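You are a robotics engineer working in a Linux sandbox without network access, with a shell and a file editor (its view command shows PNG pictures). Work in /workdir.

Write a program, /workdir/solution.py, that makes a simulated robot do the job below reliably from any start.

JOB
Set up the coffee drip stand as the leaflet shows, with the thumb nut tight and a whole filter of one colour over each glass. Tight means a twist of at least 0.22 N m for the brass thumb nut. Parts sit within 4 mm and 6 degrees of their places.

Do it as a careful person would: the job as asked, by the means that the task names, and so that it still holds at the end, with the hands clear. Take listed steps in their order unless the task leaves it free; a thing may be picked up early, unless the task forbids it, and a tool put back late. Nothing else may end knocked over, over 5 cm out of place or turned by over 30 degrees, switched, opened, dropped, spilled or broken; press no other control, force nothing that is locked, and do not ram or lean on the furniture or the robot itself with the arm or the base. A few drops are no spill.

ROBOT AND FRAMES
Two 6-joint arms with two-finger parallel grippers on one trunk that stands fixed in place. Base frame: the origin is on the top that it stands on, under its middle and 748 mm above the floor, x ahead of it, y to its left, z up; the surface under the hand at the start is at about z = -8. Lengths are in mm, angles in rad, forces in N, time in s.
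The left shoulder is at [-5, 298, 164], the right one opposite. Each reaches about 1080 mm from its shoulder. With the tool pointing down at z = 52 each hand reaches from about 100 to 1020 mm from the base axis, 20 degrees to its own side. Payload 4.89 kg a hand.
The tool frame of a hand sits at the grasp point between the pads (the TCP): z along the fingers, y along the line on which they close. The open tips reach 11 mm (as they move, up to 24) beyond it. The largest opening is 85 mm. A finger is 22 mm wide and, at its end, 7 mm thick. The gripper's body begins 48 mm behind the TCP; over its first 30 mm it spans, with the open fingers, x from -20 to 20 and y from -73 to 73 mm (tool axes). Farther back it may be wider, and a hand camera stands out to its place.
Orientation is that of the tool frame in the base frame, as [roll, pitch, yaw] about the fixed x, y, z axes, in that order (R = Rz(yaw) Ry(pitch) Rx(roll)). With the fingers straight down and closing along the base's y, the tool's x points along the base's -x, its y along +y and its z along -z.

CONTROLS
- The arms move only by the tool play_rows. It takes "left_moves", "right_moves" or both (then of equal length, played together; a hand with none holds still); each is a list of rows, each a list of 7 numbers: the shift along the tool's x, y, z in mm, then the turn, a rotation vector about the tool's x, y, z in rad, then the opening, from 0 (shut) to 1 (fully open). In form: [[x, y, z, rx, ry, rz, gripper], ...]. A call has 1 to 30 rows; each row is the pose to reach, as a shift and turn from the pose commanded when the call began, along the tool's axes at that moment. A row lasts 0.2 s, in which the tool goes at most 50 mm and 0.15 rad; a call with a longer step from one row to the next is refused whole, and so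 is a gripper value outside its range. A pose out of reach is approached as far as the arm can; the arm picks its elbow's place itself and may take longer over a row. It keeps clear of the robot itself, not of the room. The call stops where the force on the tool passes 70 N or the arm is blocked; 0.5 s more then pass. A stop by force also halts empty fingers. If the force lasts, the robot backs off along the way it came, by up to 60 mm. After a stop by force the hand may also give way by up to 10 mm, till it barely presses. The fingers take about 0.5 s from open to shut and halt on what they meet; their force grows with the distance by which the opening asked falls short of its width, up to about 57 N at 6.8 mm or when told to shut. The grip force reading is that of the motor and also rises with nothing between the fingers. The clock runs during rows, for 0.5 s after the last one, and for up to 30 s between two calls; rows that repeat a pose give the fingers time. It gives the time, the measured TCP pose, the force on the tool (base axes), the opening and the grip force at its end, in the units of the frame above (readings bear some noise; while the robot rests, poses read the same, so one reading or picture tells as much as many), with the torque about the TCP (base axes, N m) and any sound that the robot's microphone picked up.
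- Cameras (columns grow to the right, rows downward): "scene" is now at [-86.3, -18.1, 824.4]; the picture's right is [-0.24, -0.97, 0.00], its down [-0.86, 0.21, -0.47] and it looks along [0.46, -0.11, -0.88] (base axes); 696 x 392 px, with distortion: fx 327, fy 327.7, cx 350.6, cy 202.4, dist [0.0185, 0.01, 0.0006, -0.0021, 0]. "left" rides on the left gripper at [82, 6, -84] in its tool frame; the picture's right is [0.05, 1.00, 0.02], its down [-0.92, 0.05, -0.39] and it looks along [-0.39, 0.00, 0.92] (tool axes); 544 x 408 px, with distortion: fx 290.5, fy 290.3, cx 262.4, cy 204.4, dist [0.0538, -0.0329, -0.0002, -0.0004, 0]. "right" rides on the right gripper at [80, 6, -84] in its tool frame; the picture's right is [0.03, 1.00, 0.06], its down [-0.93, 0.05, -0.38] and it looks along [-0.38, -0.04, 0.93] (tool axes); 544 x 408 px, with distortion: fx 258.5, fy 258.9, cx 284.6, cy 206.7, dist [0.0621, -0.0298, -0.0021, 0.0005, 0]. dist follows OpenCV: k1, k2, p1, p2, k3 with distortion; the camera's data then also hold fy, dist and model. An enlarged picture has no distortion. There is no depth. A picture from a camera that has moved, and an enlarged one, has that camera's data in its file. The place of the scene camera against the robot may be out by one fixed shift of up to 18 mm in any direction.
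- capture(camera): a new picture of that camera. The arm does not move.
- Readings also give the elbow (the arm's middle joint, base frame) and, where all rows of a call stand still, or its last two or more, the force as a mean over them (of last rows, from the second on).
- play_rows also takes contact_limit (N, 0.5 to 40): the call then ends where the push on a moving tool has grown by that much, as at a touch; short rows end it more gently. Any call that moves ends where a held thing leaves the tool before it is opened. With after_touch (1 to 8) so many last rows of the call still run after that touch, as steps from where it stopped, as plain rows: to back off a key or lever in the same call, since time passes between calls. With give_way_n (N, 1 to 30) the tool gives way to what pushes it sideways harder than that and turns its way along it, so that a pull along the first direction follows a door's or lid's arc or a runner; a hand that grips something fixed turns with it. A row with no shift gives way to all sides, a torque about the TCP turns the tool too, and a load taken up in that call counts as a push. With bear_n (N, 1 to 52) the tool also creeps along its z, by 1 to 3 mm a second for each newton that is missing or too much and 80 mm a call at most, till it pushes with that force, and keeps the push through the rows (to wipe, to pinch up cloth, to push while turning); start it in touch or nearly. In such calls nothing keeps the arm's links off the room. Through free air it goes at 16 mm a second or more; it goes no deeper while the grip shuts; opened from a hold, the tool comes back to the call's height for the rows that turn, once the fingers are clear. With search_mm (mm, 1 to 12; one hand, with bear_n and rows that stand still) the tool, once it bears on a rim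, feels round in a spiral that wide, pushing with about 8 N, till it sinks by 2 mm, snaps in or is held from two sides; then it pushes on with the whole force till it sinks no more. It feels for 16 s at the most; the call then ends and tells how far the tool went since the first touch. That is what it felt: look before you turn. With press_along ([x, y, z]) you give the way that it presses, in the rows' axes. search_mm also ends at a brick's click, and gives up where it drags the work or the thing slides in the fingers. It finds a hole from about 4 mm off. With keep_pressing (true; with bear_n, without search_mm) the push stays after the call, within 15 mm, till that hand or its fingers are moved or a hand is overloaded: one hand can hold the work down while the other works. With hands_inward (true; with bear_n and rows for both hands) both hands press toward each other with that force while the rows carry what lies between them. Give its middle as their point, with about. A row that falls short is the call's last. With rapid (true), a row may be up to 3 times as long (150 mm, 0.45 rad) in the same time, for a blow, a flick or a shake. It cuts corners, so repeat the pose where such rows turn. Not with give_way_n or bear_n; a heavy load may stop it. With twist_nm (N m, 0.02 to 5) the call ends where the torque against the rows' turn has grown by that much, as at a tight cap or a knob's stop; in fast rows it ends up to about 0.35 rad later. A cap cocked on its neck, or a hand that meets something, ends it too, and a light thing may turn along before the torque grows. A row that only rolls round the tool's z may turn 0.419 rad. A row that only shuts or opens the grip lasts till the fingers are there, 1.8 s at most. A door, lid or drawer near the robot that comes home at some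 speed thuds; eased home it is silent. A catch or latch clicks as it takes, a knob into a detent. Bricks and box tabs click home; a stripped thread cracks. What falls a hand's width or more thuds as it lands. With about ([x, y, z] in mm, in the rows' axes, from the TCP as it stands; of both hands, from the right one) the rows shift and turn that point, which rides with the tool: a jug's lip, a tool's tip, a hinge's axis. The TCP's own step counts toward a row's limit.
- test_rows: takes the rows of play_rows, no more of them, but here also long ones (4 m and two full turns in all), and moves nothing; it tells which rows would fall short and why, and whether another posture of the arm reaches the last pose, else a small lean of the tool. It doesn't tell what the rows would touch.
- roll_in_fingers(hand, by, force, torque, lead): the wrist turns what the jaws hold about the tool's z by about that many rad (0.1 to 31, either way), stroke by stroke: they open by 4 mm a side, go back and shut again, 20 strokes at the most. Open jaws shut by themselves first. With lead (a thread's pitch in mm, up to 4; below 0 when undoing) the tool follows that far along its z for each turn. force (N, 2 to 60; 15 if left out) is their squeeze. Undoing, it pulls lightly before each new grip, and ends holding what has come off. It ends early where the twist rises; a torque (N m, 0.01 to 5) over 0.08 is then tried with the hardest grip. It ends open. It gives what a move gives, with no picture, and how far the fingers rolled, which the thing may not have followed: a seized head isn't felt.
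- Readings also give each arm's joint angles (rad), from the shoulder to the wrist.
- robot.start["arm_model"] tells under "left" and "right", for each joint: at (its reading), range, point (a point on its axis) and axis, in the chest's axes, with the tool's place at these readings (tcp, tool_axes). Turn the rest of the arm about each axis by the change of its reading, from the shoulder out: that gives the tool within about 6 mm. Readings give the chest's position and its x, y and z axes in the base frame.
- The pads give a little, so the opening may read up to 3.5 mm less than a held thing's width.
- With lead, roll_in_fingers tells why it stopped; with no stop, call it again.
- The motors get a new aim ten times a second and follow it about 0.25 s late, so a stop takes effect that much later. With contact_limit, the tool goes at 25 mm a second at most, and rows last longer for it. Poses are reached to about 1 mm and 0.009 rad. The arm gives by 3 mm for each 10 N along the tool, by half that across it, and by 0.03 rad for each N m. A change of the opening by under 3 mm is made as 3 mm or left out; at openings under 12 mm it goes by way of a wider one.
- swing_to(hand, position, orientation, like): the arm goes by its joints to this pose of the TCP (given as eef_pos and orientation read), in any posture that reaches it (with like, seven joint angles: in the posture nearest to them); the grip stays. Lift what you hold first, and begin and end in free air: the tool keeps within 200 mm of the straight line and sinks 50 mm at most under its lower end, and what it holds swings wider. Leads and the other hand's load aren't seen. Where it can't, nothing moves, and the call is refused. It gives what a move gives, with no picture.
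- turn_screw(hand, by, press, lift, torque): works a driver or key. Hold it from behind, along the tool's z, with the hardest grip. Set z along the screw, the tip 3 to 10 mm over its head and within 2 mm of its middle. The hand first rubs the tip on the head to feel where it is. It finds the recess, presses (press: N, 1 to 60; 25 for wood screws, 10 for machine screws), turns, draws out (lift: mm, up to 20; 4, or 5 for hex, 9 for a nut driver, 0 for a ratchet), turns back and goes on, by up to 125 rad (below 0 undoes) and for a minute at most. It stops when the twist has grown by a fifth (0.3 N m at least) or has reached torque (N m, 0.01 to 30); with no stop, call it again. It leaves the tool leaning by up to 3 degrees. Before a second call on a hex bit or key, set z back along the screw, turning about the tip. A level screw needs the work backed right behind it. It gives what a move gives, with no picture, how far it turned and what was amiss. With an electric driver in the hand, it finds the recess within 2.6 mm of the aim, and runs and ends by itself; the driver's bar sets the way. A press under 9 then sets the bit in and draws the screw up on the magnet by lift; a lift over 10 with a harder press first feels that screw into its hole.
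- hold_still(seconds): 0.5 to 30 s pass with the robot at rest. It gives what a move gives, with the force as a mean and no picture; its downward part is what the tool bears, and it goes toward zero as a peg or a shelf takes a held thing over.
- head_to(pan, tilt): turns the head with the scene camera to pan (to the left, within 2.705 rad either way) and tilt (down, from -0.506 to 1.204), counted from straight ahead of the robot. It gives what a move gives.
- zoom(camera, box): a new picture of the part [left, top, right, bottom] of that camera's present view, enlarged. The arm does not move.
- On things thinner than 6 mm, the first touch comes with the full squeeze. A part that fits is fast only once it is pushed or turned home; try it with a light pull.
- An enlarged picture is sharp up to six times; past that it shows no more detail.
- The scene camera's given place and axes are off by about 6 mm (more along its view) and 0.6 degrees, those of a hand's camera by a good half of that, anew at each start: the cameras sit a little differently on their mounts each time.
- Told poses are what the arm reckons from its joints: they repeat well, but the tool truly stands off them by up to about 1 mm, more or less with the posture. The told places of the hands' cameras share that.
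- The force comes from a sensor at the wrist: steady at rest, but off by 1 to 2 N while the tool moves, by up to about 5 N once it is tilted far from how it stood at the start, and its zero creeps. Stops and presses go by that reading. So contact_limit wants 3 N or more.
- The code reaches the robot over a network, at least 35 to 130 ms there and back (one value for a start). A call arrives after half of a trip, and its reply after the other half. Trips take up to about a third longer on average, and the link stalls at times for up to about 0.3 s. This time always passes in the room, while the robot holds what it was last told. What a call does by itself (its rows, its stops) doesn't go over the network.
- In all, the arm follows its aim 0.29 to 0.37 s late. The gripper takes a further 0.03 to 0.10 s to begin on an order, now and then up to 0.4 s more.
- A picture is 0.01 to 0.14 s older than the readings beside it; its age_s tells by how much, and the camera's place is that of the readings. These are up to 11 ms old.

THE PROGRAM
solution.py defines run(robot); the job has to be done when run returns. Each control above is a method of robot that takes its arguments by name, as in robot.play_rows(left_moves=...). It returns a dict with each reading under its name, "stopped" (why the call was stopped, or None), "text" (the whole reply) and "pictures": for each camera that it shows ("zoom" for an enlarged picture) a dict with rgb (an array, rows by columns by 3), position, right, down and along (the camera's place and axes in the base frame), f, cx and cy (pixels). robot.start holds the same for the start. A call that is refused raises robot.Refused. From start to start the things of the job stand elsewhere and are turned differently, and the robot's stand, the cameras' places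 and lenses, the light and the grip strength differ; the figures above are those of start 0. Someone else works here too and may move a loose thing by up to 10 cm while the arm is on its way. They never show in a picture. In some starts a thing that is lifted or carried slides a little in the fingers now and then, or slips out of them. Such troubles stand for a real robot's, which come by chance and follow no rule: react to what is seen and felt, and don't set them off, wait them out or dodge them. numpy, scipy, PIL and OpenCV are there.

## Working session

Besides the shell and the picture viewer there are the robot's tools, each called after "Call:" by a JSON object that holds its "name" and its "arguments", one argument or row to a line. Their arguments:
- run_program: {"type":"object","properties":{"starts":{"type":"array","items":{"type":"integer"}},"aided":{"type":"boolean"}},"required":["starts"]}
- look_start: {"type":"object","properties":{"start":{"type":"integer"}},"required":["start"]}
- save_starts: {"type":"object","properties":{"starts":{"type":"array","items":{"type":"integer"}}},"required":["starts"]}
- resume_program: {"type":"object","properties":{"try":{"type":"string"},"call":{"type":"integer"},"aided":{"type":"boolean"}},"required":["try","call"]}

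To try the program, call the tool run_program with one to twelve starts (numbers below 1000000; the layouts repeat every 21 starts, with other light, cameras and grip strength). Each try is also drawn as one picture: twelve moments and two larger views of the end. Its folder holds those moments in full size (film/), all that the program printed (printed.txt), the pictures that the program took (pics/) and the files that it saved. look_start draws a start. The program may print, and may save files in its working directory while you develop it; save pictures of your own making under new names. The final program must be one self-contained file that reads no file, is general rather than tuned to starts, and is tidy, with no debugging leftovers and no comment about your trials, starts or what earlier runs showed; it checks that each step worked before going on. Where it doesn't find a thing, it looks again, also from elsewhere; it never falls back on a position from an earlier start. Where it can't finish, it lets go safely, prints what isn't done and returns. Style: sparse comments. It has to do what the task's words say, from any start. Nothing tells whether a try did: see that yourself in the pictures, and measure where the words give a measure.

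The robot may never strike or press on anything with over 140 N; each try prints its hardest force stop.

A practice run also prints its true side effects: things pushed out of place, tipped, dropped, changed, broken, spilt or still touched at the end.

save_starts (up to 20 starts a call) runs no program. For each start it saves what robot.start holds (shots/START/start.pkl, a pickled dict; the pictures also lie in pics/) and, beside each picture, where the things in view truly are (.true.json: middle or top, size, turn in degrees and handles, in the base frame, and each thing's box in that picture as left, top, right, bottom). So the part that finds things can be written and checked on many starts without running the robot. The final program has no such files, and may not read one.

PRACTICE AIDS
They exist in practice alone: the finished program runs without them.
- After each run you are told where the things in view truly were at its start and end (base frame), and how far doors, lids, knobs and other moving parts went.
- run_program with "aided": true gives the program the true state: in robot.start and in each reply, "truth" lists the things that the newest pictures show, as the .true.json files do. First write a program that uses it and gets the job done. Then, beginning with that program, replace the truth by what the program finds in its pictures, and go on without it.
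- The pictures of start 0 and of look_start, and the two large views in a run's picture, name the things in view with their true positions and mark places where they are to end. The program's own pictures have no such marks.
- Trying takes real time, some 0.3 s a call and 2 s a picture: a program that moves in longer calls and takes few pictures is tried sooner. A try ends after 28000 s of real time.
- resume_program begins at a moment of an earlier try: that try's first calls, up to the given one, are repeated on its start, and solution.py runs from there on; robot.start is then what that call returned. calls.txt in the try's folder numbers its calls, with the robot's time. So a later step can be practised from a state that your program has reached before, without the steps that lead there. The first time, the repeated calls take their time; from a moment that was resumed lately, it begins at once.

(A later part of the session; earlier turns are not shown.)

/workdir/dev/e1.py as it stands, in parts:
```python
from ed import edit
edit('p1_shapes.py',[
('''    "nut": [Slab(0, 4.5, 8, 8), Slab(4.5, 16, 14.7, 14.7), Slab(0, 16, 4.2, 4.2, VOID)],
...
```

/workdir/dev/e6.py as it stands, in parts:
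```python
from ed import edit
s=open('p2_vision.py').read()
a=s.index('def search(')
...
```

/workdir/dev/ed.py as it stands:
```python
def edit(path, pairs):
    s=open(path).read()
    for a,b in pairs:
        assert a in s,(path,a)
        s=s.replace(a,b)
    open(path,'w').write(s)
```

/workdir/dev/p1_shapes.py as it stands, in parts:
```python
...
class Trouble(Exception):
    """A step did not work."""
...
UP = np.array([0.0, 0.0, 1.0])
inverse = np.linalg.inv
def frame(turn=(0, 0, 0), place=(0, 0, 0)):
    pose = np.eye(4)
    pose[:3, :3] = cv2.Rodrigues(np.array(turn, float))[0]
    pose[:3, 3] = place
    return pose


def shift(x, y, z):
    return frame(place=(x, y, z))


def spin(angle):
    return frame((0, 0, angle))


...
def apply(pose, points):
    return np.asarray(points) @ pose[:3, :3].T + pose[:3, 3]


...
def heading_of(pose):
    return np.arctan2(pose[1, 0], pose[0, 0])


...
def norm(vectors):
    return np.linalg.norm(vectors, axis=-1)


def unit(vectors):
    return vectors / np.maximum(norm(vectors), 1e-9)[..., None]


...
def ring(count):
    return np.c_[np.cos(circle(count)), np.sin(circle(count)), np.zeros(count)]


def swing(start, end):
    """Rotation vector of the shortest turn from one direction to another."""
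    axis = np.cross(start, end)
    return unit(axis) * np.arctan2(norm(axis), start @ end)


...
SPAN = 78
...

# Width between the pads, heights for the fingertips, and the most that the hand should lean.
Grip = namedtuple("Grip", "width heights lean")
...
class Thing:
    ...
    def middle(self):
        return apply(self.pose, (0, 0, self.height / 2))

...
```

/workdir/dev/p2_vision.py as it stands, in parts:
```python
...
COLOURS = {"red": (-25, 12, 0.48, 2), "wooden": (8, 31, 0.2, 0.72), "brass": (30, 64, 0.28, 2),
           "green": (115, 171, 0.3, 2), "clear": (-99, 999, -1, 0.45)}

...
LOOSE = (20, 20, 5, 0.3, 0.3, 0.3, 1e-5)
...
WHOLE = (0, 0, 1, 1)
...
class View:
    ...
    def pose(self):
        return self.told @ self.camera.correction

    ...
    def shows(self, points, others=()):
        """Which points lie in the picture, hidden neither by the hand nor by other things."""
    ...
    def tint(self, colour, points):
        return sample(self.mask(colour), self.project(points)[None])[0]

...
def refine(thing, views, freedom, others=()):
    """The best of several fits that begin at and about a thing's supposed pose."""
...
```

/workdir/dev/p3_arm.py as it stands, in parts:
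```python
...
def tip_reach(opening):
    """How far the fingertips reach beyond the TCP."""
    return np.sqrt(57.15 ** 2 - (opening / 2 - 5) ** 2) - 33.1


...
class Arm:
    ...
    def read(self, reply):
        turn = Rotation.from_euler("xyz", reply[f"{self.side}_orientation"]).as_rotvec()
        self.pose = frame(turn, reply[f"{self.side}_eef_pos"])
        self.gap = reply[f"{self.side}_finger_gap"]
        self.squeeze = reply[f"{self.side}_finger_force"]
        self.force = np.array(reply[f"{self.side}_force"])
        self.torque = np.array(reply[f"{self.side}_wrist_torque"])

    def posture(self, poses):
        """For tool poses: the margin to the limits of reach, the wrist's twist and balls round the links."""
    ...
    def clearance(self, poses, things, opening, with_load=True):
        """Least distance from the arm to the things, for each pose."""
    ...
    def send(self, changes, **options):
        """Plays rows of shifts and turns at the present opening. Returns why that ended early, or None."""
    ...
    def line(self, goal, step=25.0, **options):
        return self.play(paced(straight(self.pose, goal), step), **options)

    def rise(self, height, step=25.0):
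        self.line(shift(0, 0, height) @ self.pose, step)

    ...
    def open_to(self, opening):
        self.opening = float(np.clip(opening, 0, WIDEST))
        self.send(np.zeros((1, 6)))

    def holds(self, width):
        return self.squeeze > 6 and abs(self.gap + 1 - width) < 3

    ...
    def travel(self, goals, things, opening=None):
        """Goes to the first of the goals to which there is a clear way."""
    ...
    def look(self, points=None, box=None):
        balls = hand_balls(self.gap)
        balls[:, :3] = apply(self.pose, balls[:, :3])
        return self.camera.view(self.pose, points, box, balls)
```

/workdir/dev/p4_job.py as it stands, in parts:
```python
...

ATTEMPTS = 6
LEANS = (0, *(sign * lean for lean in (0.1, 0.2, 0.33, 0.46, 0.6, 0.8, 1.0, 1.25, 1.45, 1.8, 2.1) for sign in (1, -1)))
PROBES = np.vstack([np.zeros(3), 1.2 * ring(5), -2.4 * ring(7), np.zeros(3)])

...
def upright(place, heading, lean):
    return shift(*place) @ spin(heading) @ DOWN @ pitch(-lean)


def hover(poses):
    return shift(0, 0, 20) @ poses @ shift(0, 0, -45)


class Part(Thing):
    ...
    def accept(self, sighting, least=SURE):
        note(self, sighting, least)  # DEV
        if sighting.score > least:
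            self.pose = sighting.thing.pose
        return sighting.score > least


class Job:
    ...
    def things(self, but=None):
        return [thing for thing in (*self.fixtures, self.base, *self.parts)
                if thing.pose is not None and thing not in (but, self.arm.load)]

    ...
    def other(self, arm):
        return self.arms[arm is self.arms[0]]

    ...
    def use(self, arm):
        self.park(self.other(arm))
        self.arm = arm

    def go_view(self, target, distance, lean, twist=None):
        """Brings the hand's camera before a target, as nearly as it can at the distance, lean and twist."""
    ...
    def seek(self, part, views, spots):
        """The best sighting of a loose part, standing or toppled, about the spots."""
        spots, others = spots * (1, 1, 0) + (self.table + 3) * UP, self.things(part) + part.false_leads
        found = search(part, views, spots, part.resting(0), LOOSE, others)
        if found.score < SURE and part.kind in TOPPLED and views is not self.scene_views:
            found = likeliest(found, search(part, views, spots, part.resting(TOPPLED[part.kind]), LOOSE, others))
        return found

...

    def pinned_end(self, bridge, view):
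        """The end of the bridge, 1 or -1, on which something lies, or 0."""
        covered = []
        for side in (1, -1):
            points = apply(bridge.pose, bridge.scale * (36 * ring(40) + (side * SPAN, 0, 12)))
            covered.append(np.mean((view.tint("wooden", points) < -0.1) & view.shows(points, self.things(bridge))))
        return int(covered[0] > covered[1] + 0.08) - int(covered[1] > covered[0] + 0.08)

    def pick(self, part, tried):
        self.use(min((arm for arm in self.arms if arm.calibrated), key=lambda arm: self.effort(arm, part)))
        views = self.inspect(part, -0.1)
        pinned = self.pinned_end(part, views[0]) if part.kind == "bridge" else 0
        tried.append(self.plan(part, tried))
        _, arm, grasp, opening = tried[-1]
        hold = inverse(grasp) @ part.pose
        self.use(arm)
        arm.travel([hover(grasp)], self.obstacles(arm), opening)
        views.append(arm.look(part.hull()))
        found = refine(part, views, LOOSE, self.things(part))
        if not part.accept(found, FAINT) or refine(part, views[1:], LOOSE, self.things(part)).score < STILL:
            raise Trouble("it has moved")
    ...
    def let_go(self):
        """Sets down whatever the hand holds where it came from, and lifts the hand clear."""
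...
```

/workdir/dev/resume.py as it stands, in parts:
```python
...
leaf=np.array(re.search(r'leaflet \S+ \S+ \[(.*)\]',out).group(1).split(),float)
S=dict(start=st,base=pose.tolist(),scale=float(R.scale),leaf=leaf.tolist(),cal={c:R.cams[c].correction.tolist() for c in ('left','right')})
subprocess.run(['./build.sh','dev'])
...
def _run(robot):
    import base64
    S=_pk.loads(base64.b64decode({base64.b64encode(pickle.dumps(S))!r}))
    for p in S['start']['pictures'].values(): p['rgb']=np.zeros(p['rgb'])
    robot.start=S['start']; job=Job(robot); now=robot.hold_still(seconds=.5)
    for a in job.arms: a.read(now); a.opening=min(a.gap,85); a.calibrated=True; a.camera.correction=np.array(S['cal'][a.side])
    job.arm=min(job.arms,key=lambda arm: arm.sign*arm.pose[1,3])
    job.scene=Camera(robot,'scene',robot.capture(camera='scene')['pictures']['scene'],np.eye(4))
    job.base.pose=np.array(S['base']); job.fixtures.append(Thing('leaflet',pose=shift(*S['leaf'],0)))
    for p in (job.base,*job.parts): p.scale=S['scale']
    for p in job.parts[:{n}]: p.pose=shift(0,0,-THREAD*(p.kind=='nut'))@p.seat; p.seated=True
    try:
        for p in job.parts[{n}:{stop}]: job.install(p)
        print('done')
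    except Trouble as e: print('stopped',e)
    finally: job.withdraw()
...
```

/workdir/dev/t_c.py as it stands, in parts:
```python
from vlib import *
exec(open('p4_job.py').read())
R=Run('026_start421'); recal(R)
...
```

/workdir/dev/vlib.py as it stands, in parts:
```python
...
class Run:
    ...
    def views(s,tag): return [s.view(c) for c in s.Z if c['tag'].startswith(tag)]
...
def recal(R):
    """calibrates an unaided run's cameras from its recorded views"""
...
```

View /workdir/m.png

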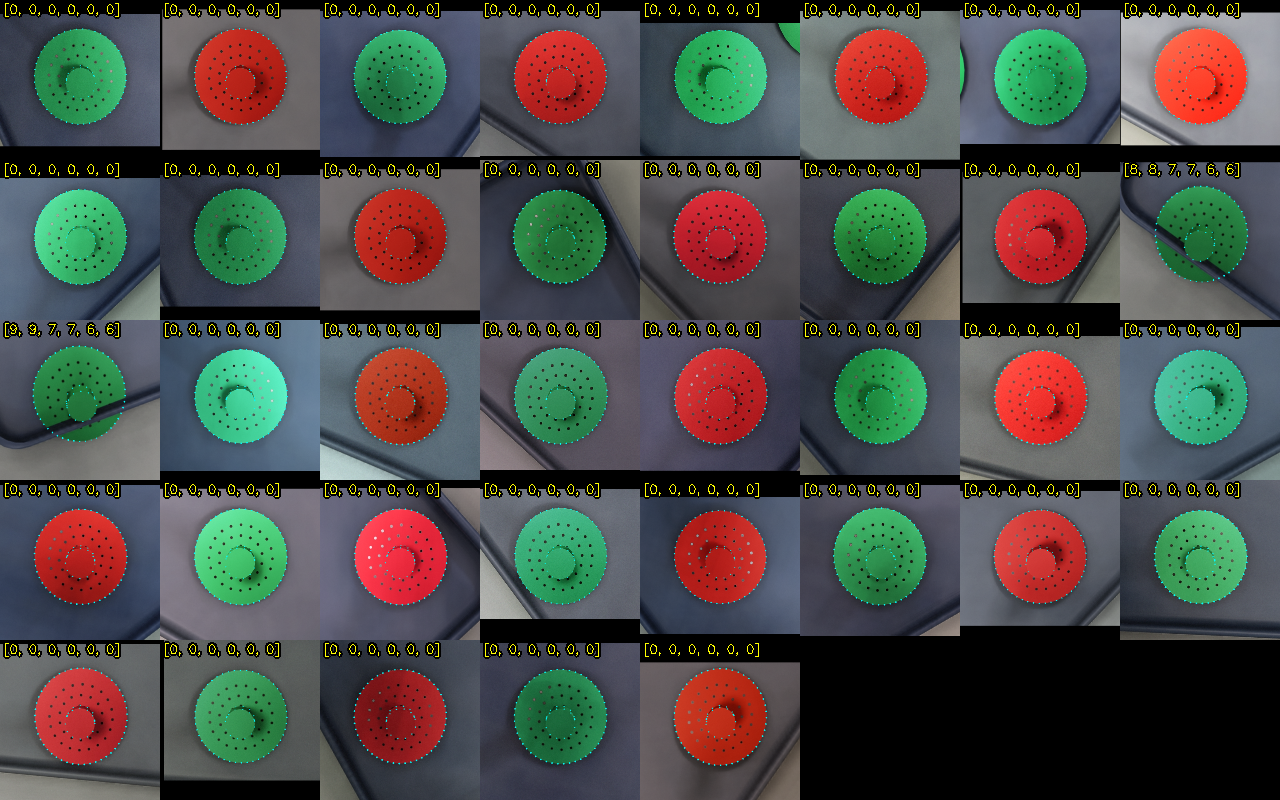

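```bash
cd /workdir/dev; python3 - <<'E'
from ed import edit
edit('p2_vision.py',[('''           "green": (115, 171, 0.3, 2), "clear": (-99, 999, -1, 0.45)}''','''           "green": (115, 171, 0.3, 2), "blue": (195, 265, 0.1, 2), "clear": (-99, 999, -1, 0.45)}''')])
s=open('p4_job.py').read()
a=s.index('    def pinned_end'); b=s.index('    def pick(')
s=s[:a]+'''    def covered(self, part, view, points):
        """Those of some points, given in a part's frame, on which something lies."""
        points = apply(part.pose, part.scale * points)
        return points[(view.tint(part.colour, points) < -0.1) & view.shows(points, self.things(part))]

    def pinned_end(self, bridge, view):
        """The end of the bridge, 1 or -1, on which something lies, or 0."""
        counts = [len(self.covered(bridge, view, 36 * ring(40) + (side * SPAN, 0, 12))) for side in (1, -1)]
        return int(counts[0] > counts[1] + 3) - int(counts[1] > counts[0] + 3)

    def brace(self, helper, walls, heading):
        """Takes hold of a tray at one of the points on its wall, which runs along the heading."""
        poses = np.array([upright(wall, heading + turn, lean) @ shift(0, 0, -tip_reach(0))
                          for wall in walls for turn in (0, np.pi) for lean in LEANS[:7]])
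        obstacles = self.obstacles(helper)
        room = np.minimum(helper.clearance(poses, obstacles, 36), helper.posture(shift(0, 0, 70) @ poses)[0] + 15)
        helper.travel(shift(0, 0, 25) @ poses[np.argsort(-room)[:min(np.sum(room > 12), 25)]], obstacles, 36)
        helper.line(shift(0, 0, -37) @ helper.pose, 4, contact_limit=4)
        helper.rise(1.5)
        helper.open_to(0)
        print("  brace", helper.pose.round(2), helper.gap, np.sort(-room)[:25].round())  # DEV
        if not helper.holds(6):
            raise Trouble("the fingers missed the tray")

    def push_loose(self, way):
        """Pushes with a steady force till the resistance ends."""
        arm = self.arm
        for _ in range(120):
            before = -arm.force @ way
            step = np.clip((PUSH - before) / 4, -5, 5) * way @ arm.pose[:3, :3]
            stop = arm.send(np.tile(np.r_[step, 0, 0, 0], (4, 1)))
            print("  push", arm.pose[:3, 3], arm.force, arm.gap, stop)  # DEV
            if stop or -arm.force @ way < before / 2 - 5 or norm((arm.pose - arm.taken_at)[:3, 3]) > 50:
                return

    def free(self, press, rim):
        """Pushes a press out from under the points of a tray's rim, while the other hand holds the far wall."""
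        arm, helper = self.arm, self.other(self.arm)
        inward = np.cross(UP, np.linalg.svd((rim - rim.mean(0)) * (1, 1, 0))[2][0])
        inward *= np.sign((press.middle - rim.mean(0)) @ inward)
        tray = frame(swing(np.array([0, 1, 0]), inward), (*press.middle[:2], self.table + 11))
        self.go_view(apply(tray, (0, 250, 0)), 430, -0.3)
        view = arm.look(box=WHOLE)
        lanes = [apply(tray, np.linspace((x, 200, 0), (x, 400, 0), 101)) for x in range(-150, 151, 15)]
        ends = [np.argmax(view.tint("blue", lane) < -0.1) for lane in lanes]
        walls = [lane[end - 1] for lane, end in zip(lanes, ends) if end > max(30, max(ends) - 10)][1:-1]
        print("  free", inward, ends)  # DEV
        if not walls:
            raise Trouble("the tray that it is caught in cannot be made out")
        grips = np.array([tray @ press.grip(turn, 0, 5) for turn in (0, np.pi)])
        arm.travel(hover(grips[np.argsort(abs(arm.posture(grips)[1]))]), self.obstacles(arm), 30)
        try:
            self.brace(helper, walls, heading_of(tray))
            if not press.accept(self.seek(press, [arm.look(box=WHOLE)], press.middle[None])):
                raise Trouble("it has moved")
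            way = unit((helper.pose[:3, 3] - press.middle) * (1, 1, 0))
            grip = frame(swing(way * 0 + arm.pose[:3, 1], way * np.sign(way @ arm.pose[:3, 1]))) @ arm.pose
            grip[:3, 3] = press.middle + (tip_reach(press.width) - 2) * UP
            arm.line(shift(0, 0, 30) @ grip)
            arm.line(grip, 5, contact_limit=6)
            arm.open_to(0)
            if not arm.holds(press.width):
                raise Trouble("the fingers missed it")
            arm.load, arm.hold, arm.taken_at = press, inverse(grip) @ press.pose, grip
            self.push_loose(way)
            arm.taken_at = shift(*35 * way) @ grip
        finally:
            self.let_go()
            self.use(helper)

'''+s[b:]
open('p4_job.py','w').write(s)
E
```

```text
(no output)
```

```bash
cd /workdir/dev; python3 - <<'E'
from ed import edit
s=open('p4_job.py').read()
a=s.index('    def brace'); b=s.index('    def pick(')
s=s[:a]+'''    def far_wall(self, start):
        """Points on the far wall of the tray that stretches along the y of a pose."""
        self.go_view(apply(start, (0, 250, 0)), 430, -0.3)
        view = self.arm.look(box=WHOLE)
        lanes = [apply(start, np.linspace((x, 200, 0), (x, 400, 0), 101)) for x in range(-150, 151, 15)]
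        ends = [np.argmax(view.tint("blue", lane) < -0.1) for lane in lanes]
        print("  far wall", start[:2, 1], np.array(ends))  # DEV
        return [lane[end - 1] for lane, end in zip(lanes, ends) if end > max(30, max(ends) - 10)][1:-1]

    def brace(self, helper, walls, heading):
        """Takes hold of a tray at one of the points on its wall, which runs along the heading."""
        poses = np.array([upright(wall, heading + turn, lean) @ shift(0, 0, -tip_reach(0))
                          for wall in walls for turn in (0, np.pi) for lean in LEANS[:7]])
        obstacles = self.obstacles(helper)
        room = np.minimum(helper.clearance(poses, obstacles, 36), helper.posture(shift(0, 0, 70) @ poses)[0] + 15)
        print("  room", np.sort(-room)[:25].round())  # DEV
        helper.travel(shift(0, 0, 25) @ poses[np.argsort(-room)[:np.sum(room > 12)]], obstacles, 36)
        helper.line(shift(0, 0, -37) @ helper.pose, 4, contact_limit=4)
        helper.rise(1.5)
        helper.open_to(0)
        print("  brace", helper.pose.round(2), helper.gap)  # DEV
        if not helper.holds(6):
            raise Trouble("the fingers missed its tray")

    def push_loose(self, way):
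        """Pushes steadily till the resistance ends, or else eases off again."""
        arm, start = self.arm, self.arm.pose
        for force in [PUSH] * 110 + [0] * 10:
            step = np.clip((force + arm.force @ way) / 4, -5, 5) * way @ arm.pose[:3, :3]
            stop = arm.send(np.tile(np.r_[step, 0, 0, 0], (4, 1)))
            print("  push", arm.pose[:3, 3], arm.force, arm.gap, stop)  # DEV
            if stop or ((arm.pose - start)[:3, 3] @ way > 25 and norm(arm.force) < 10):
                break

    def free(self, press, rim):
        """Pushes a press out from under the points of a tray's rim, while the other hand holds the tray."""
        arm, helper = self.arm, self.other(self.arm)

        def grip_along(way):
            foot, heading = shift(*press.middle[:2], press.pose[2, 3]), np.arctan2(way[1], way[0])
            grips = np.array([foot @ press.grip(heading + turn, 0, 13) for turn in (-np.pi / 2, np.pi / 2)])
            return grips[abs(arm.posture(grips)[1]).argmin()]

        inward = np.cross(UP, np.linalg.svd(rim - rim.mean(0))[2][0])
        inward *= np.sign((press.middle - rim.mean(0)) @ inward)
        across = np.arctan2(-inward[0], inward[1])
        walls = self.far_wall(shift(*press.middle[:2], self.table + 11) @ spin(across))
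        if not walls:
            raise Trouble("the tray that it is caught in cannot be made out")
        arm.travel([hover(grip_along(inward))], self.obstacles(arm), 30)
        try:
            self.brace(helper, walls, across)
            if not press.accept(self.seek(press, [arm.look(box=WHOLE)], press.middle[None])):
                raise Trouble("it has moved")
            way = unit((helper.pose[:3, 3] - press.middle) * (1, 1, 0))
            arm.travel([hover(grip_along(way))], self.obstacles(arm))
            arm.line(grip_along(way), 5, contact_limit=6)
            arm.open_to(0)
            if arm.holds(press.width):
                self.push_loose(way)
                arm.line(shift(0, 0, -10) @ arm.pose, 3, contact_limit=4)
        finally:
            self.let_go()
            self.use(helper)

'''+s[b:]
open('p4_job.py','w').write(s)
edit('p4_job.py',[('''        pinned = self.pinned_end(part, views[0]) if part.kind == "bridge" else 0
''','''        if part.kind == "press" and not part.toppled:
            rim = self.covered(part, views[0], PLATE)
            if len(rim) > 0.06 * len(PLATE):
                self.free(part, rim)
                raise Trouble("it had to be worked loose first")
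        pinned = self.pinned_end(part, views[0]) if part.kind == "bridge" else 0
'''),("ATTEMPTS = 6\n","ATTEMPTS = 6\nPUSH = 48\n")])
edit('p1_shapes.py',[('''# Width between the pads''','''# The outer part of a press's plate.
PLATE = np.vstack([radius * ring(120) for radius in (17, 18, 19, 20)]) + 2.7 * UP

# Width between the pads''')])
E
cat > t_c.py <<'E'
from vlib import *
exec(open('p4_job.py').read())
R=Run('026_start421'); recal(R)
job=Job(R)
for n in (348,366):
    v=R.view(n); t=Thing('press','green',shift(330,-680.5,-2.5),R.scale); s,t=refine(t,[v],LOOSE)
    rim=job.covered(t,v,PLATE); inward=np.cross(UP, np.linalg.svd(rim - rim.mean(0))[2][0]); print(len(rim)/len(PLATE),inward*np.sign((t.middle-rim.mean(0))@inward))
E
python3 t_c.py; sed -i "s/job.fixtures.append(Thing('leaflet',pose=shift(\*S\['leaf'\],0)))/job.fixtures.append(Thing('leaflet',pose=shift(*S['leaf'],0)@spin(S['lh'])))/; s/leaf=leaf.tolist(),/leaf=leaf.tolist(),lh=float(os.environ.get('LH',0)),/" resume.py; LH=0.16 python3 resume.py 026_start421 8 9
```

```text
0.1125 [-0.1  1.   0. ]
0.125 [-0.52  0.85 -0.  ]
1537 ../solution.py
```

Call:
{"name": "resume_program", "arguments": {
  "try": "026_start421",
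  "call": 342
}}

```text
start 421: the program ran to its end; ended at 651 s after 122 calls; force stops 1, the hardest at 71 N; side effects: none; picture: runs/035_start421/film.png
truly, at the start (base frame, mm): phin stand base middle [442.0, -184.0, 64.0], turned -79.0 degrees; filter bridge middle [221.0, -195.0, 1.0], turned 28.0 degrees; red phin saucer middle [244.0, 15.0, 9.0], turned 131.0 degrees; red phin chamber middle [241.0, 247.0, 24.0], turned -101.0 degrees; red phin press middle [340.0, 96.0, 12.0], turned -55.0 degrees; red phin lid middle [263.0, 114.0, 13.0], turned -47.0 degrees; tasting glass middle [338.0, 204.0, 37.0], turned -48.0 degrees; green phin saucer middle [363.0, -438.0, 8.0], turned -161.0 degrees; green phin chamber middle [232.0, -501.0, 20.0], turned 169.0 degrees; green phin press middle [331.0, -680.0, 11.0], turned 148.0 degrees; tasting glass middle [417.0, -634.0, 37.0], turned -111.0 degrees; brass thumb nut middle [271.0, 177.0, 7.0], turned 121.0 degrees; yellow t-shirt middle [612.0, 333.0, 41.0], its own corners (two of the hem, then the upper outer ends) [[686.0, 288.0, -4.0], [657.0, 348.0, -5.0], [587.0, 443.0, -5.0], [689.0, 370.0, -5.0]], the middle of its top edge [614.0, 389.0, 66.0], 12% lying open; drip stand leaflet middle [670.0, -83.0, 127.0], turned -81.0 degrees; slate parts tray middle [290.0, 133.0, 1.0], turned -90.0 degrees
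truly, at the end (base frame, mm): phin stand base middle [442.0, -184.0, 64.0], turned -79.0 degrees; filter bridge middle [442.0, -184.0, 116.0], turned 102.0 degrees; red phin saucer middle [426.0, -105.0, 125.0], turned 109.0 degrees; red phin chamber middle [427.0, -105.0, 150.0], turned -129.0 degrees; red phin press middle [340.0, 96.0, 12.0], turned -55.0 degrees; red phin lid middle [263.0, 114.0, 13.0], turned -47.0 degrees; tasting glass middle [426.0, -106.0, 51.0], turned -81.0 degrees; green phin saucer middle [458.0, -263.0, 125.0], turned -122.0 degrees; green phin chamber middle [459.0, -263.0, 150.0], turned -102.0 degrees; green phin press middle [459.0, -262.0, 153.0], turned -158.0 degrees; tasting glass middle [458.0, -263.0, 51.0], turned -115.0 degrees; brass thumb nut middle [442.0, -184.0, 130.0], turned 96.0 degrees
```

```bash
cd /workdir; cat runs/035_start421/out.txt | awk '!/push/ || NR%3==0' | cut -c1-220
```

```text
2 t=500 green press #0
  find_parts green lid 0.79 [ 117.3 -541.8    7. ] tilt 1 
  find_parts red lid 0.80 [261.6 112.8  10.5] tilt 1 
  find_parts green press 0.75 [ 330.7 -680.9   11. ] tilt 7 
  find_parts red press 0.83 [339.5  95.7   9.8] tilt 2 
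  inspect green press 0.82 [ 330.3 -680.3   11.4] tilt 5 d [-0.5  0.6  0.4]
  far wall [-0.10300514  0.99468082] [ 0  0  0  0  0  0  0 46 50 50 50 50 50 50 50 50 50 50 48  0  0]
  room [-27. -27. -27. -25. -20. -20. -19. -19. -17. -15. -15. -15. -15. -15.
 -13.  -9.  -9.  -9.  -8.  -8.  -7.  -7.  -5.  -5.  -4.]
  brace [[   0.99    0.1    -0.1   389.2 ]
 [   0.1    -0.99   -0.02 -375.4 ]
 [  -0.1     0.01   -0.99   24.2 ]
 [   0.      0.      0.      1.  ]] 3.5
  free green press 0.76 [ 330.3 -680.     9.7] tilt 6 d [ 0.   0.3 -1.7]
  push [ 330.3 -677.5   34.1] [-1.1 -7.3  0.3] 13.4 None
  push [ 333.5 -669.6   36.5] [ -4.6 -27.8   2. ] 13.4 None
  push [ 334.3 -664.3   37.4] [ -6.7 -40.7   2.5] 14.1 None
  push [ 335.1 -661.9   37.8] [ -5.6 -41.1   2.5] 13.4 None
  push [ 336.  -659.3   38.9] [ -6.5 -44.1   2.8] 14.1 None
  push [ 336.3 -656.7   38.3] [ -6.7 -43.    3. ] 14.1 None
  push [ 337.3 -654.7   38.7] [ -6.6 -44.7   4.3] 14.1 None
  push [ 337.6 -654.8   39.9] [ -7.9 -53.4   6.5] 14.7 None
green press: it had to be worked loose first
88 t=606 green press #1
  inspect green press 0.00 LOW [ 330.3 -680.     9.7] tilt 6 d [0. 0. 0.]
  inspect green press 0.90 [ 333.8 -645.    18. ] tilt 1 d [ 3.5 35.   8.3]
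  inspect green press 0.85 [ 335.  -644.2   13.1] tilt 0 d [ 1.2  0.8 -4.9]
  pick green press 0.87 [ 335.1 -644.2   12.5] tilt 0 d [ 0.1  0.  -0.6]
  pick? green press 0.86 [ 334.6 -643.5   12.6] tilt 3 d [-0.5  0.7  0.2]
  grip right lean 0.00 gap -0.2 sq 31.0 F [-0.2  0.7  1. ] pinned 0
  measure_hold? green press 0.88 [ 493.6 -253.6  253.2] tilt 0 d [-1.  -0.1 -1.4]
  place? green chamber 0.75 [ 458.3 -263.   149.6] tilt 0 d [ 0.9 -0.5 -0.1]
  measure_hold? green press 0.86 [ 458.3 -263.7  209.4] tilt 1 d [-0.3 -0.5  0. ]
  touch False 14.3 drop 14.0 at [0.  0.1]
  feel_in? green chamber 0.65 [ 458.2 -262.7  149.4] tilt 0 d [-0.1  0.2 -0.2]
  inspect green press 0.92 [ 459.  -262.2  155.4] tilt 0 d [0.7 0.5 2.2]
  sits [0.7 0.5 2.2] tilt 0.00
done
```

```bash
cd /workdir; grep push runs/035_start421/out.txt | cut -c1-260; grep -n "free\|let_go\|park" runs/035_start421/log.txt | tail -16 | cut -c1-260
```

```text
  push [ 330.3 -677.5   34.1] [-1.1 -7.3  0.3] 13.4 None
  push [ 331.6 -674.8   34.3] [ -1.7 -14.8   1.1] 13.4 None
  push [ 332.4 -672.1   36. ] [ -3.4 -22.2   1.2] 13.4 None
  push [ 333.5 -669.6   36.5] [ -4.6 -27.8   2. ] 13.4 None
  push [ 333.5 -666.9   37.3] [ -5.4 -34.4   2.1] 13.4 None
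  push [ 334.4 -665.8   37.7] [ -7.  -41.7   3.9] 14.1 None
  push [ 334.3 -664.3   37.4] [ -6.7 -40.7   2.5] 14.1 None
  push [ 335.3 -663.    38.3] [ -7.3 -42.6   2.3] 13.4 None
  push [ 334.9 -662.4   38. ] [ -9.3 -46.7   3.9] 14.1 None
  push [ 335.1 -661.9   37.8] [ -5.6 -41.1   2.5] 13.4 None
  push [ 335.2 -660.8   38.6] [ -6.4 -44.    2.9] 13.4 None
  push [ 335.2 -660.    38.5] [ -6.7 -43.7   3.3] 13.4 None
  push [ 336.  -659.3   38.9] [ -6.5 -44.1   2.8] 14.1 None
  push [ 335.9 -658.3   38.9] [ -7.3 -44.1   3.2] 13.4 None
  push [ 335.7 -657.5   38.4] [ -7.3 -45.    3. ] 14.1 None
  push [ 336.3 -656.7   38.3] [ -6.7 -43.    3. ] 14.1 None
  push [ 336.3 -656.2   38.6] [ -7.2 -45.4   3.6] 14.1 None
  push [ 336.2 -655.4   38.8] [ -6.9 -43.    4. ] 14.1 None
  push [ 337.3 -654.7   38.7] [ -6.6 -44.7   4.3] 14.1 None
  push [ 337.4 -653.8   39.2] [ -6.4 -44.5   5.2] 13.4 None
  push [ 338.  -653.1   39. ] [ -6.2 -45.5   4.9] 13.4 None
  push [ 337.6 -654.8   39.9] [ -7.9 -53.4   6.5] 14.7 None
  push [ 336.  -662.9   44.3] [ 0.3 -9.1  5.1] 19.5 stopped in row 4 (right hand): the force on the tool passed its limit at 71 N (the readings are from after the stop); the commanded pose is now the measured one
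76:76 t=588.8 real=106 play_rows send<push_loose<free<pick [green press] {'right_moves': 4} [336.2, -655.4, 38.8] gap 14.1 sq 86.9 F[-6.9, -43.0, 4.0] T[0.07, 0.27, 0.3] 
77:77 t=590.2 real=109 play_rows send<push_loose<free<pick [green press] {'right_moves': 4} [337.3, -654.7, 38.7] gap 14.1 sq 86.4 F[-6.6, -44.7, 4.3] T[-0.09, 0.35, 0.26] 
78:78 t=591.7 real=111 play_rows send<push_loose<free<pick [green press] {'right_moves': 4} [337.4, -653.8, 39.2] gap 13.4 sq 86.9 F[-6.4, -44.5, 5.2] T[0.29, 0.1, 0.05] 
79:79 t=593.2 real=114 play_rows send<push_loose<free<pick [green press] {'right_moves': 4} [338.0, -653.1, 39.0] gap 13.4 sq 86.3 F[-6.2, -45.5, 4.9] T[0.48, -0.07, 0.14] 
80:80 t=594.7 real=116 play_rows send<push_loose<free<pick [green press] {'right_moves': 4} [337.6, -654.8, 39.9] gap 14.7 sq 86.9 F[-7.9, -53.4, 6.5] T[0.61, -0.18, 0.08] 
81:81 t=596.5 real=119 play_rows send<push_loose<free<pick [green press] {'right_moves': 4} [336.0, -662.9, 44.3] gap 19.5 sq 87.0 F[0.3, -9.1, 5.1] T[1.42, 0.1, -0.15] {'stopped': 'stopped in row 4 (right hand): the force on the tool passed its limit at 71 N 
82:82 t=597.3 real=121 play_rows send<play<line<free [green press] {'right_moves': 5, 'contact_limit': 4} [336.2, -666.2, 45.5] gap 19.2 sq 86.5 F[-0.3, -6.0, 2.3] T[0.66, 0.07, -0.03] {'stopped': "stopped in row 1 (right hand): the force on the tool changed b
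83:83 t=598.4 real=122 play_rows send<open_to<let_go<free [green press] {'right_moves': 1} [336.1, -664.5, 44.3] gap 29.4 sq 0.0 F[0.2, 0.3, 1.1] T[-0.03, 0.06, 0.01] {'stops so far': '1, the hardest at 71 N'}
85:85 t=600.1 real=125 test_rows can_follow<travel<park<use [green press] {'right_moves': 10} 
86:86 t=603.0 real=129 play_rows send<play<travel<park [green press] {'right_moves': 10} [223.9, -914.2, 338.9] gap 85.1 sq 0.1 F[0.9, 1.3, 0.2] T[-0.18, 0.15, 0.0] {'stops so far': '1, the hardest at 71 N'}
87:87 t=604.1 real=130 play_rows send<open_to<let_go<install [green press] {'left_moves': 1} [396.6, -356.4, 24.4] gap 14.1 sq 0.3 F[0.9, -0.8, 0.6] T[0.1, 0.08, 0.02] {'stops so far': '1, the hardest at 71 N'}
89:89 t=605.8 real=132 test_rows can_follow<travel<park<use [green press] {'left_moves': 30} 
90:90 t=613.5 real=137 play_rows send<play<travel<park [green press] {'left_moves': 30} [574.5, 658.0, 326.7] gap 85.1 sq 0.2 F[0.4, -0.9, 0.2] T[0.16, 0.02, 0.02] {'stops so far': '1, the hardest at 71 N'}
91:91 t=616.4 real=139 play_rows send<play<travel<park [green press] {'left_moves': 11} [222.9, 912.6, 340.5] gap 85.1 sq 0.0 F[0.7, -0.7, 0.0] T[0.14, 0.07, 0.0] {'stops so far': '1, the hardest at 71 N'}
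121:121 t=645.6 real=171 test_rows can_follow<travel<park<withdraw [green press] {'right_moves': 20} 
122:122 t=650.5 real=174 play_rows send<play<travel<park [green press] {'right_moves': 20} [226.0, -914.5, 340.9] gap 85.1 sq 0.0 F[0.2, 0.6, 0.7] T[-0.06, 0.06, 0.0] {'stops so far': '1, the hardest at 71 N'}
```

View /workdir/runs/035_start421/film.png

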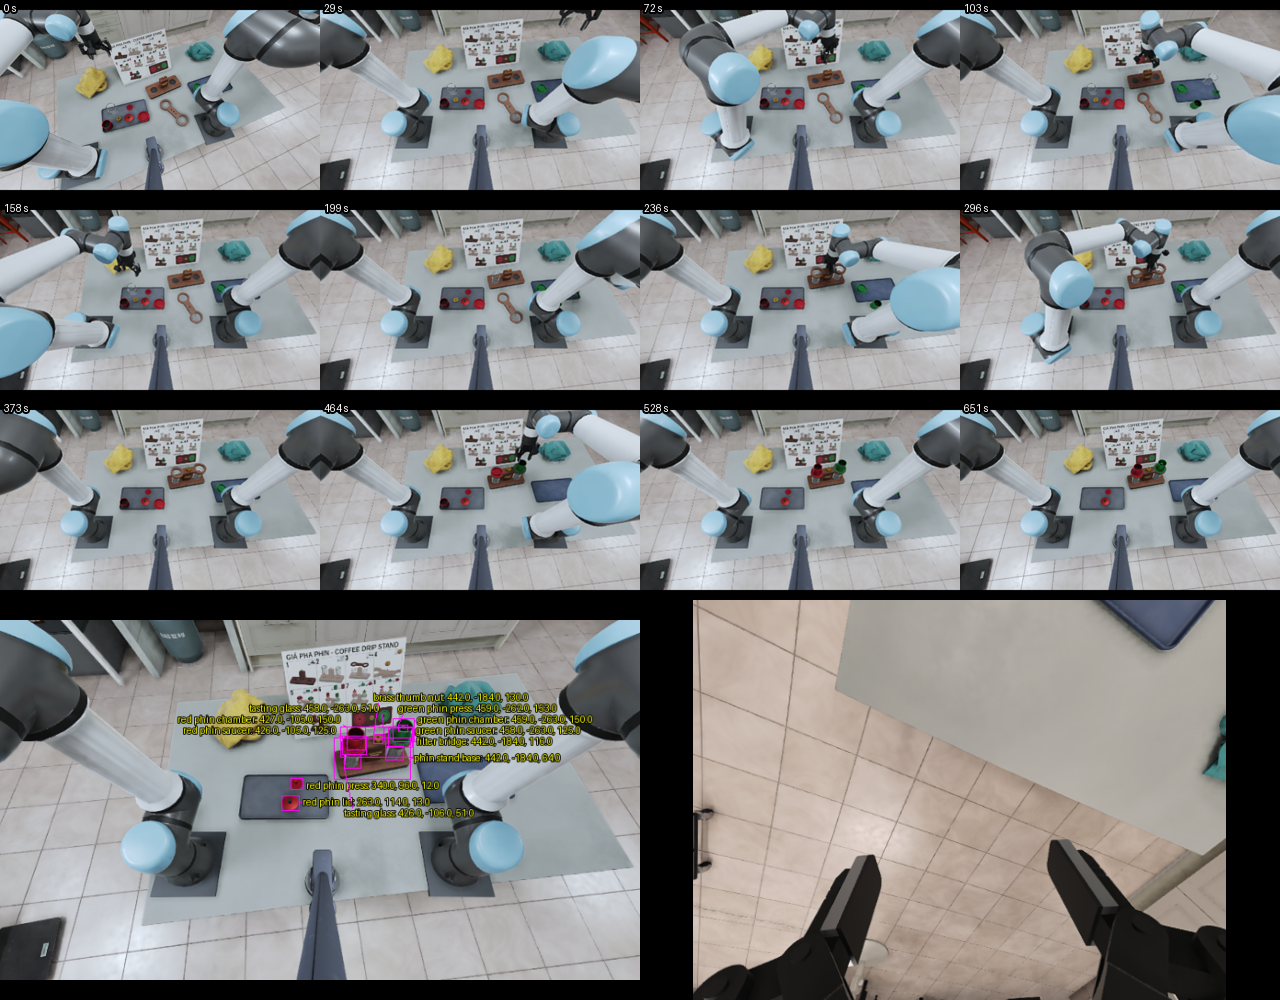

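```bash
cd /workdir; for s in 424 425 428 431 432 436; do python3 dev/summ.py 026_start$s | cut -c1-200; done
```

```text
== 026_start424 449 t=646.7 real=1038 | cal ['0.75', '0.67'] strokes 7 tight 11 0.38 drops ['14.0', '14.0'] maxlean 0.10 | The drip stand is set up.
    158 brass nut: the left arm did not get there: stopped in row 7 (left hand): the held thing left the tool; the commanded pose is now t
    294 green chamber: there is no clear way for the right arm
== 026_start425 491 t=721.5 real=1172 | cal ['0.67', '0.69'] strokes 10 tight 21 0.38 drops ['12.0', '14.0'] maxlean 0.20 | The drip stand is set up.
     find_parts red chamber 0.34 [290.2 551.9  22.1] tilt 2
     find_parts clear glass 0.52 [ 321.6 -362.8   37.6] tilt 4
    159 measure_hold? brass nut 0.48 [421.3 111.  207. ] tilt 12 d [-0.3 -0.5 -1.7]
    159 measure_hold? brass nut 0.40 LOW [381.5 132.7 160.2] tilt 4 d [-0.4 -0.1  0.4]
    159 brass nut: it has slipped
    182 measure_hold? brass nut 0.48 [428.6 134.4 206.3] tilt 6 d [ 0.9  0.2 -1.1]
    182 t=283 brass nut #1   sits [0.5 0.7 3.1] tilt 0.06
== 026_start428 508 t=731.4 real=1179 | cal ['0.68', '0.67'] strokes 9 tight 10 0.37 drops ['12.0', '10.0'] maxlean 0.33 | The drip stand is set up.
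    129 pick? wooden bridge 0.00 LOW [ 248.9 -194.4   -3.1] tilt 0 d [0. 0. 0.]
    129 wooden bridge: it has moved
    138 inspect wooden bridge 0.00 LOW [ 248.9 -194.4   -3.1] tilt 0 d [0. 0. 0.]
    138 inspect wooden bridge 0.17 LOW [ 197.5 -202.7   -2.4] tilt 0 d [-51.4  -8.3   0.7]
    138 inspect wooden bridge 0.00 LOW [ 248.9 -194.4   -3.1] tilt 0 d [0. 0. 0.]
    138 inspect wooden bridge 0.12 LOW [ 197.7 -202.8   -2.7] tilt 0 d [-51.2  -8.5   0.5]
    138 inspect wooden bridge 0.00 LOW [ 248.9 -194.4   -3.1] tilt 0 d [0. 0. 0.]
    138 inspect wooden bridge 0.22 LOW [ 178.7 -207.7   -1.6] tilt 1 d [-70.2 -13.3   1.5]
    138 inspect wooden bridge 0.00 LOW [ 248.9 -194.4   -3.1] tilt 0 d [0. 0. 0.]
    138 inspect wooden bridge 0.14 LOW [156.5 -62.4  -2.3] tilt 1 d [-92.4 132.    0.8]
    138 wooden bridge: it is not where it was
    155 t=231 wooden bridge #2 touches 10.8
    358 t=542 green chamber #0   sits [1.6 1.3 0.9] tilt 0.09
== 026_start431 461 t=714.8 real=1065 | cal ['0.66', '0.7', '0.71'] strokes 7 tight 7 0.36 drops ['12.0', '12.0'] maxlean 0.46 | The drip stand is set up.
    153 t=243 wooden bridge #0 touches 11.1
== 026_start432 453 t=649.7 real=1100 | cal ['0.72', '0.72'] strokes 9 tight 17 0.41 drops ['12.0', '12.0'] maxlean 0.33 | The drip stand is set up.
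    154 t=235 brass nut #0   sits [-0.8  0.1  0.9] tilt 0.08
    294 t=442 green chamber #0   sits [ 0.9 -1.2  1.3] tilt 0.10
    294 t=442 green chamber #0   sits [ 1.1 -1.   0.9] tilt 0.10
    347 measure_hold? green press 0.50 [470.  100.9 190.9] tilt 1 d [-0.1  0.1 -0. ]
== 026_start436 495 t=787.4 real=1185 | cal ['0.7', '0.68'] strokes 10 tight 8 0.38 drops ['12.0', '18.0'] maxlean 0.46 | The drip stand is set up.
    306 t=516 green chamber #0   sits [3.2 0.2 0.5] tilt 0.12
    306 t=516 green chamber #0   sits [ 3.6  0.7 -2.4] tilt 0.11
    306 green chamber: it does not sit right
    337 inspect green chamber 0.52 [ 534.2 -121.5  136.4] tilt 12 d [ 0.9 -0.   3. ]
    337 pick green chamber 0.47 [ 535.6 -120.8  133. ] tilt 7 d [ 1.5  0.7 -3.4]
```

```bash
cd /workdir; for s in 424 428 432 436; do echo == $s; awk '/t=.* green saucer #0/,/t=.* red saucer #0/' runs/026_start$s/out.txt | tail -4;  awk '/t=.* green chamber #0/,/t=.* red chamber #0/' runs/026_start$s/out.txt | cut -c1-150; done;  grep -A14 "green press #0" runs/026_start432/out.txt | tail -10; grep -A14 "green press #0" runs/026_start436/out.txt | tail -10
```

```text
== 424
  touch True -0.3 drop 0.0 at [-0.3  0. ]
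  inspect green saucer 0.85 [387.8  97.8 123.1] tilt 0 d [0.3 0.3 0.1]
  sits [0.3 0.3 0.1] tilt 0.00
271 t=409 red saucer #0
294 t=434 green chamber #0
  inspect green chamber 0.88 [  10.9 -105.    20.6] tilt 1 d [ 1.1 -0.1  3.8]
green chamber: there is no clear way for the right arm
300 t=449 green chamber #1
  inspect green chamber 0.86 [  10.8 -104.9   21.1] tilt 1 d [-0.   0.1  0.5]
  pick green chamber 0.81 [  10.7 -104.9   21. ] tilt 0 d [-0.1 -0.1 -0.1]
  pick? green chamber 0.77 [  10.4 -105.    20.7] tilt 0 d [-0.3 -0.  -0.3]
  grip right lean 0.10 gap -0.6 sq 23.7 F [0.2 1.1 1.2] pinned 0
  measure_hold? green chamber 0.76 [371.5 125.7 236.8] tilt 5 d [-0.4  0.5 -0.9]
  place? green saucer 0.85 [388.   97.3 123. ] tilt 0 d [ 0.3 -0.5 -0. ]
  measure_hold? green chamber 0.72 [387.9  97.5 177.5] tilt 0 d [ 0.1  0.1 -0. ]
  touch True -0.9 drop 0.0 at [-0.4 -0.2]
  inspect green chamber 0.66 [387.7  96.6 147.1] tilt 1 d [-0.3 -0.7  0.1]
  sits [-0.3 -0.7  0.1] tilt 0.01
323 t=480 red chamber #0
== 428
  touch True -0.0 drop 0.0 at [ 0.1 -0.1]
  inspect green saucer 0.82 [ 365.1 -292.1  112. ] tilt 0 d [-0.3  0.2  1. ]
  sits [-0.3  0.2  1. ] tilt 0.00
332 t=505 red saucer #0
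358 t=542 green chamber #0
  inspect green chamber 0.83 [351.2 162.7  19.9] tilt 1 d [-0.1  1.1  1. ]
  pick green chamber 0.82 [351.3 162.6  19. ] tilt 0 d [ 0.1 -0.1 -0.9]
  pick? green chamber 0.76 [351.7 162.4  18. ] tilt 0 d [ 0.5 -0.2 -1. ]
  grip left lean 0.00 gap -0.0 sq 32.7 F [ 0.3 -0.5  0.5] pinned 0
  measure_hold? green chamber 0.69 [ 387.8 -317.3  221.9] tilt 0 d [ 0.6 -0.2 -1.6]
  place? green saucer 0.85 [ 365.3 -292.3  111.1] tilt 0 d [ 0.2 -0.3  0.2]
  measure_hold? green chamber 0.67 [ 365.  -291.6  163.1] tilt 0 d [-0.3  0.5  0.1]
  touch True -0.6 drop 0.0 at [ 0.2 -0.6]
  inspect green chamber 0.65 [ 366.8 -291.   134.5] tilt 5 d [1.6 1.3 0.9]
  sits [1.6 1.3 0.9] tilt 0.09
383 t=579 red chamber #0
== 432
  touch True -0.2 drop 0.0 at [ 0.5 -0.9]
  inspect green saucer 0.85 [469.8 101.2 112.2] tilt 0 d [ 0.3 -0.6  0.5]
  sits [ 0.3 -0.6  0.5] tilt 0.00
271 t=417 red saucer #0
294 t=442 green chamber #0
  inspect green chamber 0.82 [  65.5 -145.4   15.6] tilt 1 d [-0.1 -0.4  1.1]
  pick green chamber 0.79 [  65.6 -145.4   15.2] tilt 0 d [ 0.2 -0.1 -0.5]
  pick? green chamber 0.75 [  66.  -145.5   14.6] tilt 0 d [ 0.4 -0.1 -0.5]
  grip right lean 0.00 gap -0.5 sq 41.5 F [ 0.1 -0.3  0.4] pinned 0
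  measure_hold? green chamber 0.78 [494.4 131.7 222. ] tilt 0 d [-0.2 -0.4 -0.2]
  place? green saucer 0.84 [469.6 100.9 111.6] tilt 0 d [-0.2 -0.3 -0.1]
  measure_hold? green chamber 0.77 [469.8 100.7 163.8] tilt 0 d [-0.2  0.3  0.3]
  touch False -4.1 drop 0.0 at [0.1 0.4]
  feel_in? green saucer 0.56 [469.8 100.8 111.4] tilt 0 d [ 0.3 -0.  -0.2]
  inspect green chamber 0.68 [470.7  99.7 135.4] tilt 6 d [ 0.9 -1.2  1.3]
  sits [ 0.9 -1.2  1.3] tilt 0.10
  inspect green chamber 0.64 [470.8 100.1 134.8] tilt 6 d [ 0.1  0.5 -0.5]
  confirm? green saucer 0.87 [469.7 101.1 111.4] tilt 0 d [-0.1  0.3 -0.1]
  sits [ 1.1 -1.   0.9] tilt 0.10
324 t=481 red chamber #0
== 436
  touch True -1.1 drop 0.0 at [ 0.6 -0.2]
  inspect green saucer 0.85 [ 529.8 -122.1  114.1] tilt 0 d [-0.2  0.2  0.4]
  sits [-0.2  0.2  0.4] tilt 0.00
281 t=478 red saucer #0
306 t=516 green chamber #0
  inspect green chamber 0.81 [ 316.5 -476.5   24.9] tilt 1 d [-0.6  0.5  0.9]
  pick green chamber 0.76 [ 316.8 -476.7   24.2] tilt 0 d [ 0.3 -0.1 -0.7]
  pick? green chamber 0.74 [ 317.1 -476.8   23.4] tilt 0 d [ 0.3 -0.1 -0.7]
  grip right lean 0.00 gap -0.3 sq 21.9 F [-0.4 -0.3  1. ] pinned 0
  measure_hold? green chamber 0.73 [ 558.  -111.6  224.2] tilt 0 d [ 0.1  0.  -1.1]
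  place? green saucer 0.78 [ 529.5 -122.1  113.7] tilt 0 d [-0.3  0.1 -0. ]
  measure_hold? green chamber 0.73 [ 529.7 -122.7  165.2] tilt 0 d [0.1 0.1 0.2]
  touch True -0.4 drop 0.0 at [0.8 0.3]
  inspect green chamber 0.60 [ 532.7 -121.9  136.4] tilt 7 d [3.2 0.2 0.5]
  sits [3.2 0.2 0.5] tilt 0.12
  inspect green chamber 0.58 [ 533.3 -121.5  133.4] tilt 6 d [ 0.6  0.4 -2.9]
  confirm? green saucer 0.84 [ 529.7 -122.1  113.6] tilt 0 d [ 0.2 -0.1 -0.1]
  sits [ 3.6  0.7 -2.4] tilt 0.11
green chamber: it does not sit right
337 t=560 green chamber #1
  inspect green chamber 0.52 [ 534.2 -121.5  136.4] tilt 12 d [ 0.9 -0.   3. ]
  pick green chamber 0.47 [ 535.6 -120.8  133. ] tilt 7 d [ 1.5  0.7 -3.4]
  pick? green chamber 0.73 [ 530.  -121.8  135.7] tilt 0 d [-5.6 -1.   2.7]
  grip right lean 0.00 gap -0.0 sq 26.2 F [-0.1 -0.4  0.6] pinned 0
  measure_hold? green chamber 0.70 [ 549.5 -107.1  228.9] tilt 7 d [-4.5 -2.4  2.1]
  place? green saucer 0.80 [ 530.2 -123.3  113.6] tilt 0 d [ 0.5 -1.2 -0. ]
  measure_hold? green chamber 0.70 [ 530.1 -123.6  165.7] tilt 1 d [-0.5 -0.1  0.5]
  touch True -0.7 drop 0.0 at [0.2 0.2]
  inspect green chamber 0.62 [ 529.6 -123.2  136.2] tilt 1 d [-0.7  0.1  0.4]
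  sits [-0.7  0.1  0.4] tilt 0.02
361 t=587 red chamber #0
  measure_hold? green press 0.89 [501.7 123.5 233.1] tilt 0 d [-0.1 -0.1 -1.4]
  place? green chamber 0.70 [469.2 101.1 134.1] tilt 0 d [-1.7  1.   0.1]
  measure_hold? green press 0.50 [470.  100.9 190.9] tilt 1 d [-0.1  0.1 -0. ]
  touch False 12.0 drop 12.0 at [ 0.2 -0. ]
  feel_in? green chamber 0.57 [469.1 100.9 134.1] tilt 0 d [-0.  -0.2  0. ]
  inspect green press 0.89 [469.4  99.7 137.8] tilt 0 d [ 0.3 -1.2  0.2]
  sits [ 0.3 -1.2  0.2] tilt 0.01
371 t=537 red press #0
  inspect red press 0.94 [313.9 445.4  10. ] tilt 0 d [-0.1 -0.8  1. ]
  pick red press 0.92 [313.8 445.4   9.2] tilt 0 d [-0.  -0.  -0.8]
  measure_hold? green press 0.89 [ 554.8 -105.8  239.3] tilt 1 d [ 1.   0.4 -1.1]
  place? green chamber 0.68 [ 529.7 -123.4  135.8] tilt 0 d [ 0.1 -0.2  0. ]
  measure_hold? green press 0.86 [ 529.  -124.5  192.3] tilt 0 d [-0.7 -0.4  1.1]
  touch False 12.3 drop 12.0 at [-0.3  0.2]
  feel_in? green chamber 0.72 [ 530.  -123.2  135.7] tilt 0 d [ 0.3  0.2 -0. ]
  inspect green press 0.91 [ 530.  -124.1  140.3] tilt 0 d [ 0.  -0.9  1.1]
  sits [ 0.  -0.9  1.1] tilt 0.00
414 t=666 red press #0
  inspect red press 0.94 [328.7 164.9  14.5] tilt 0 d [-0.7  0.2  0.9]
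  pick red press 0.92 [328.7 164.8  13.7] tilt 0 d [-0.  -0.1 -0.8]
```

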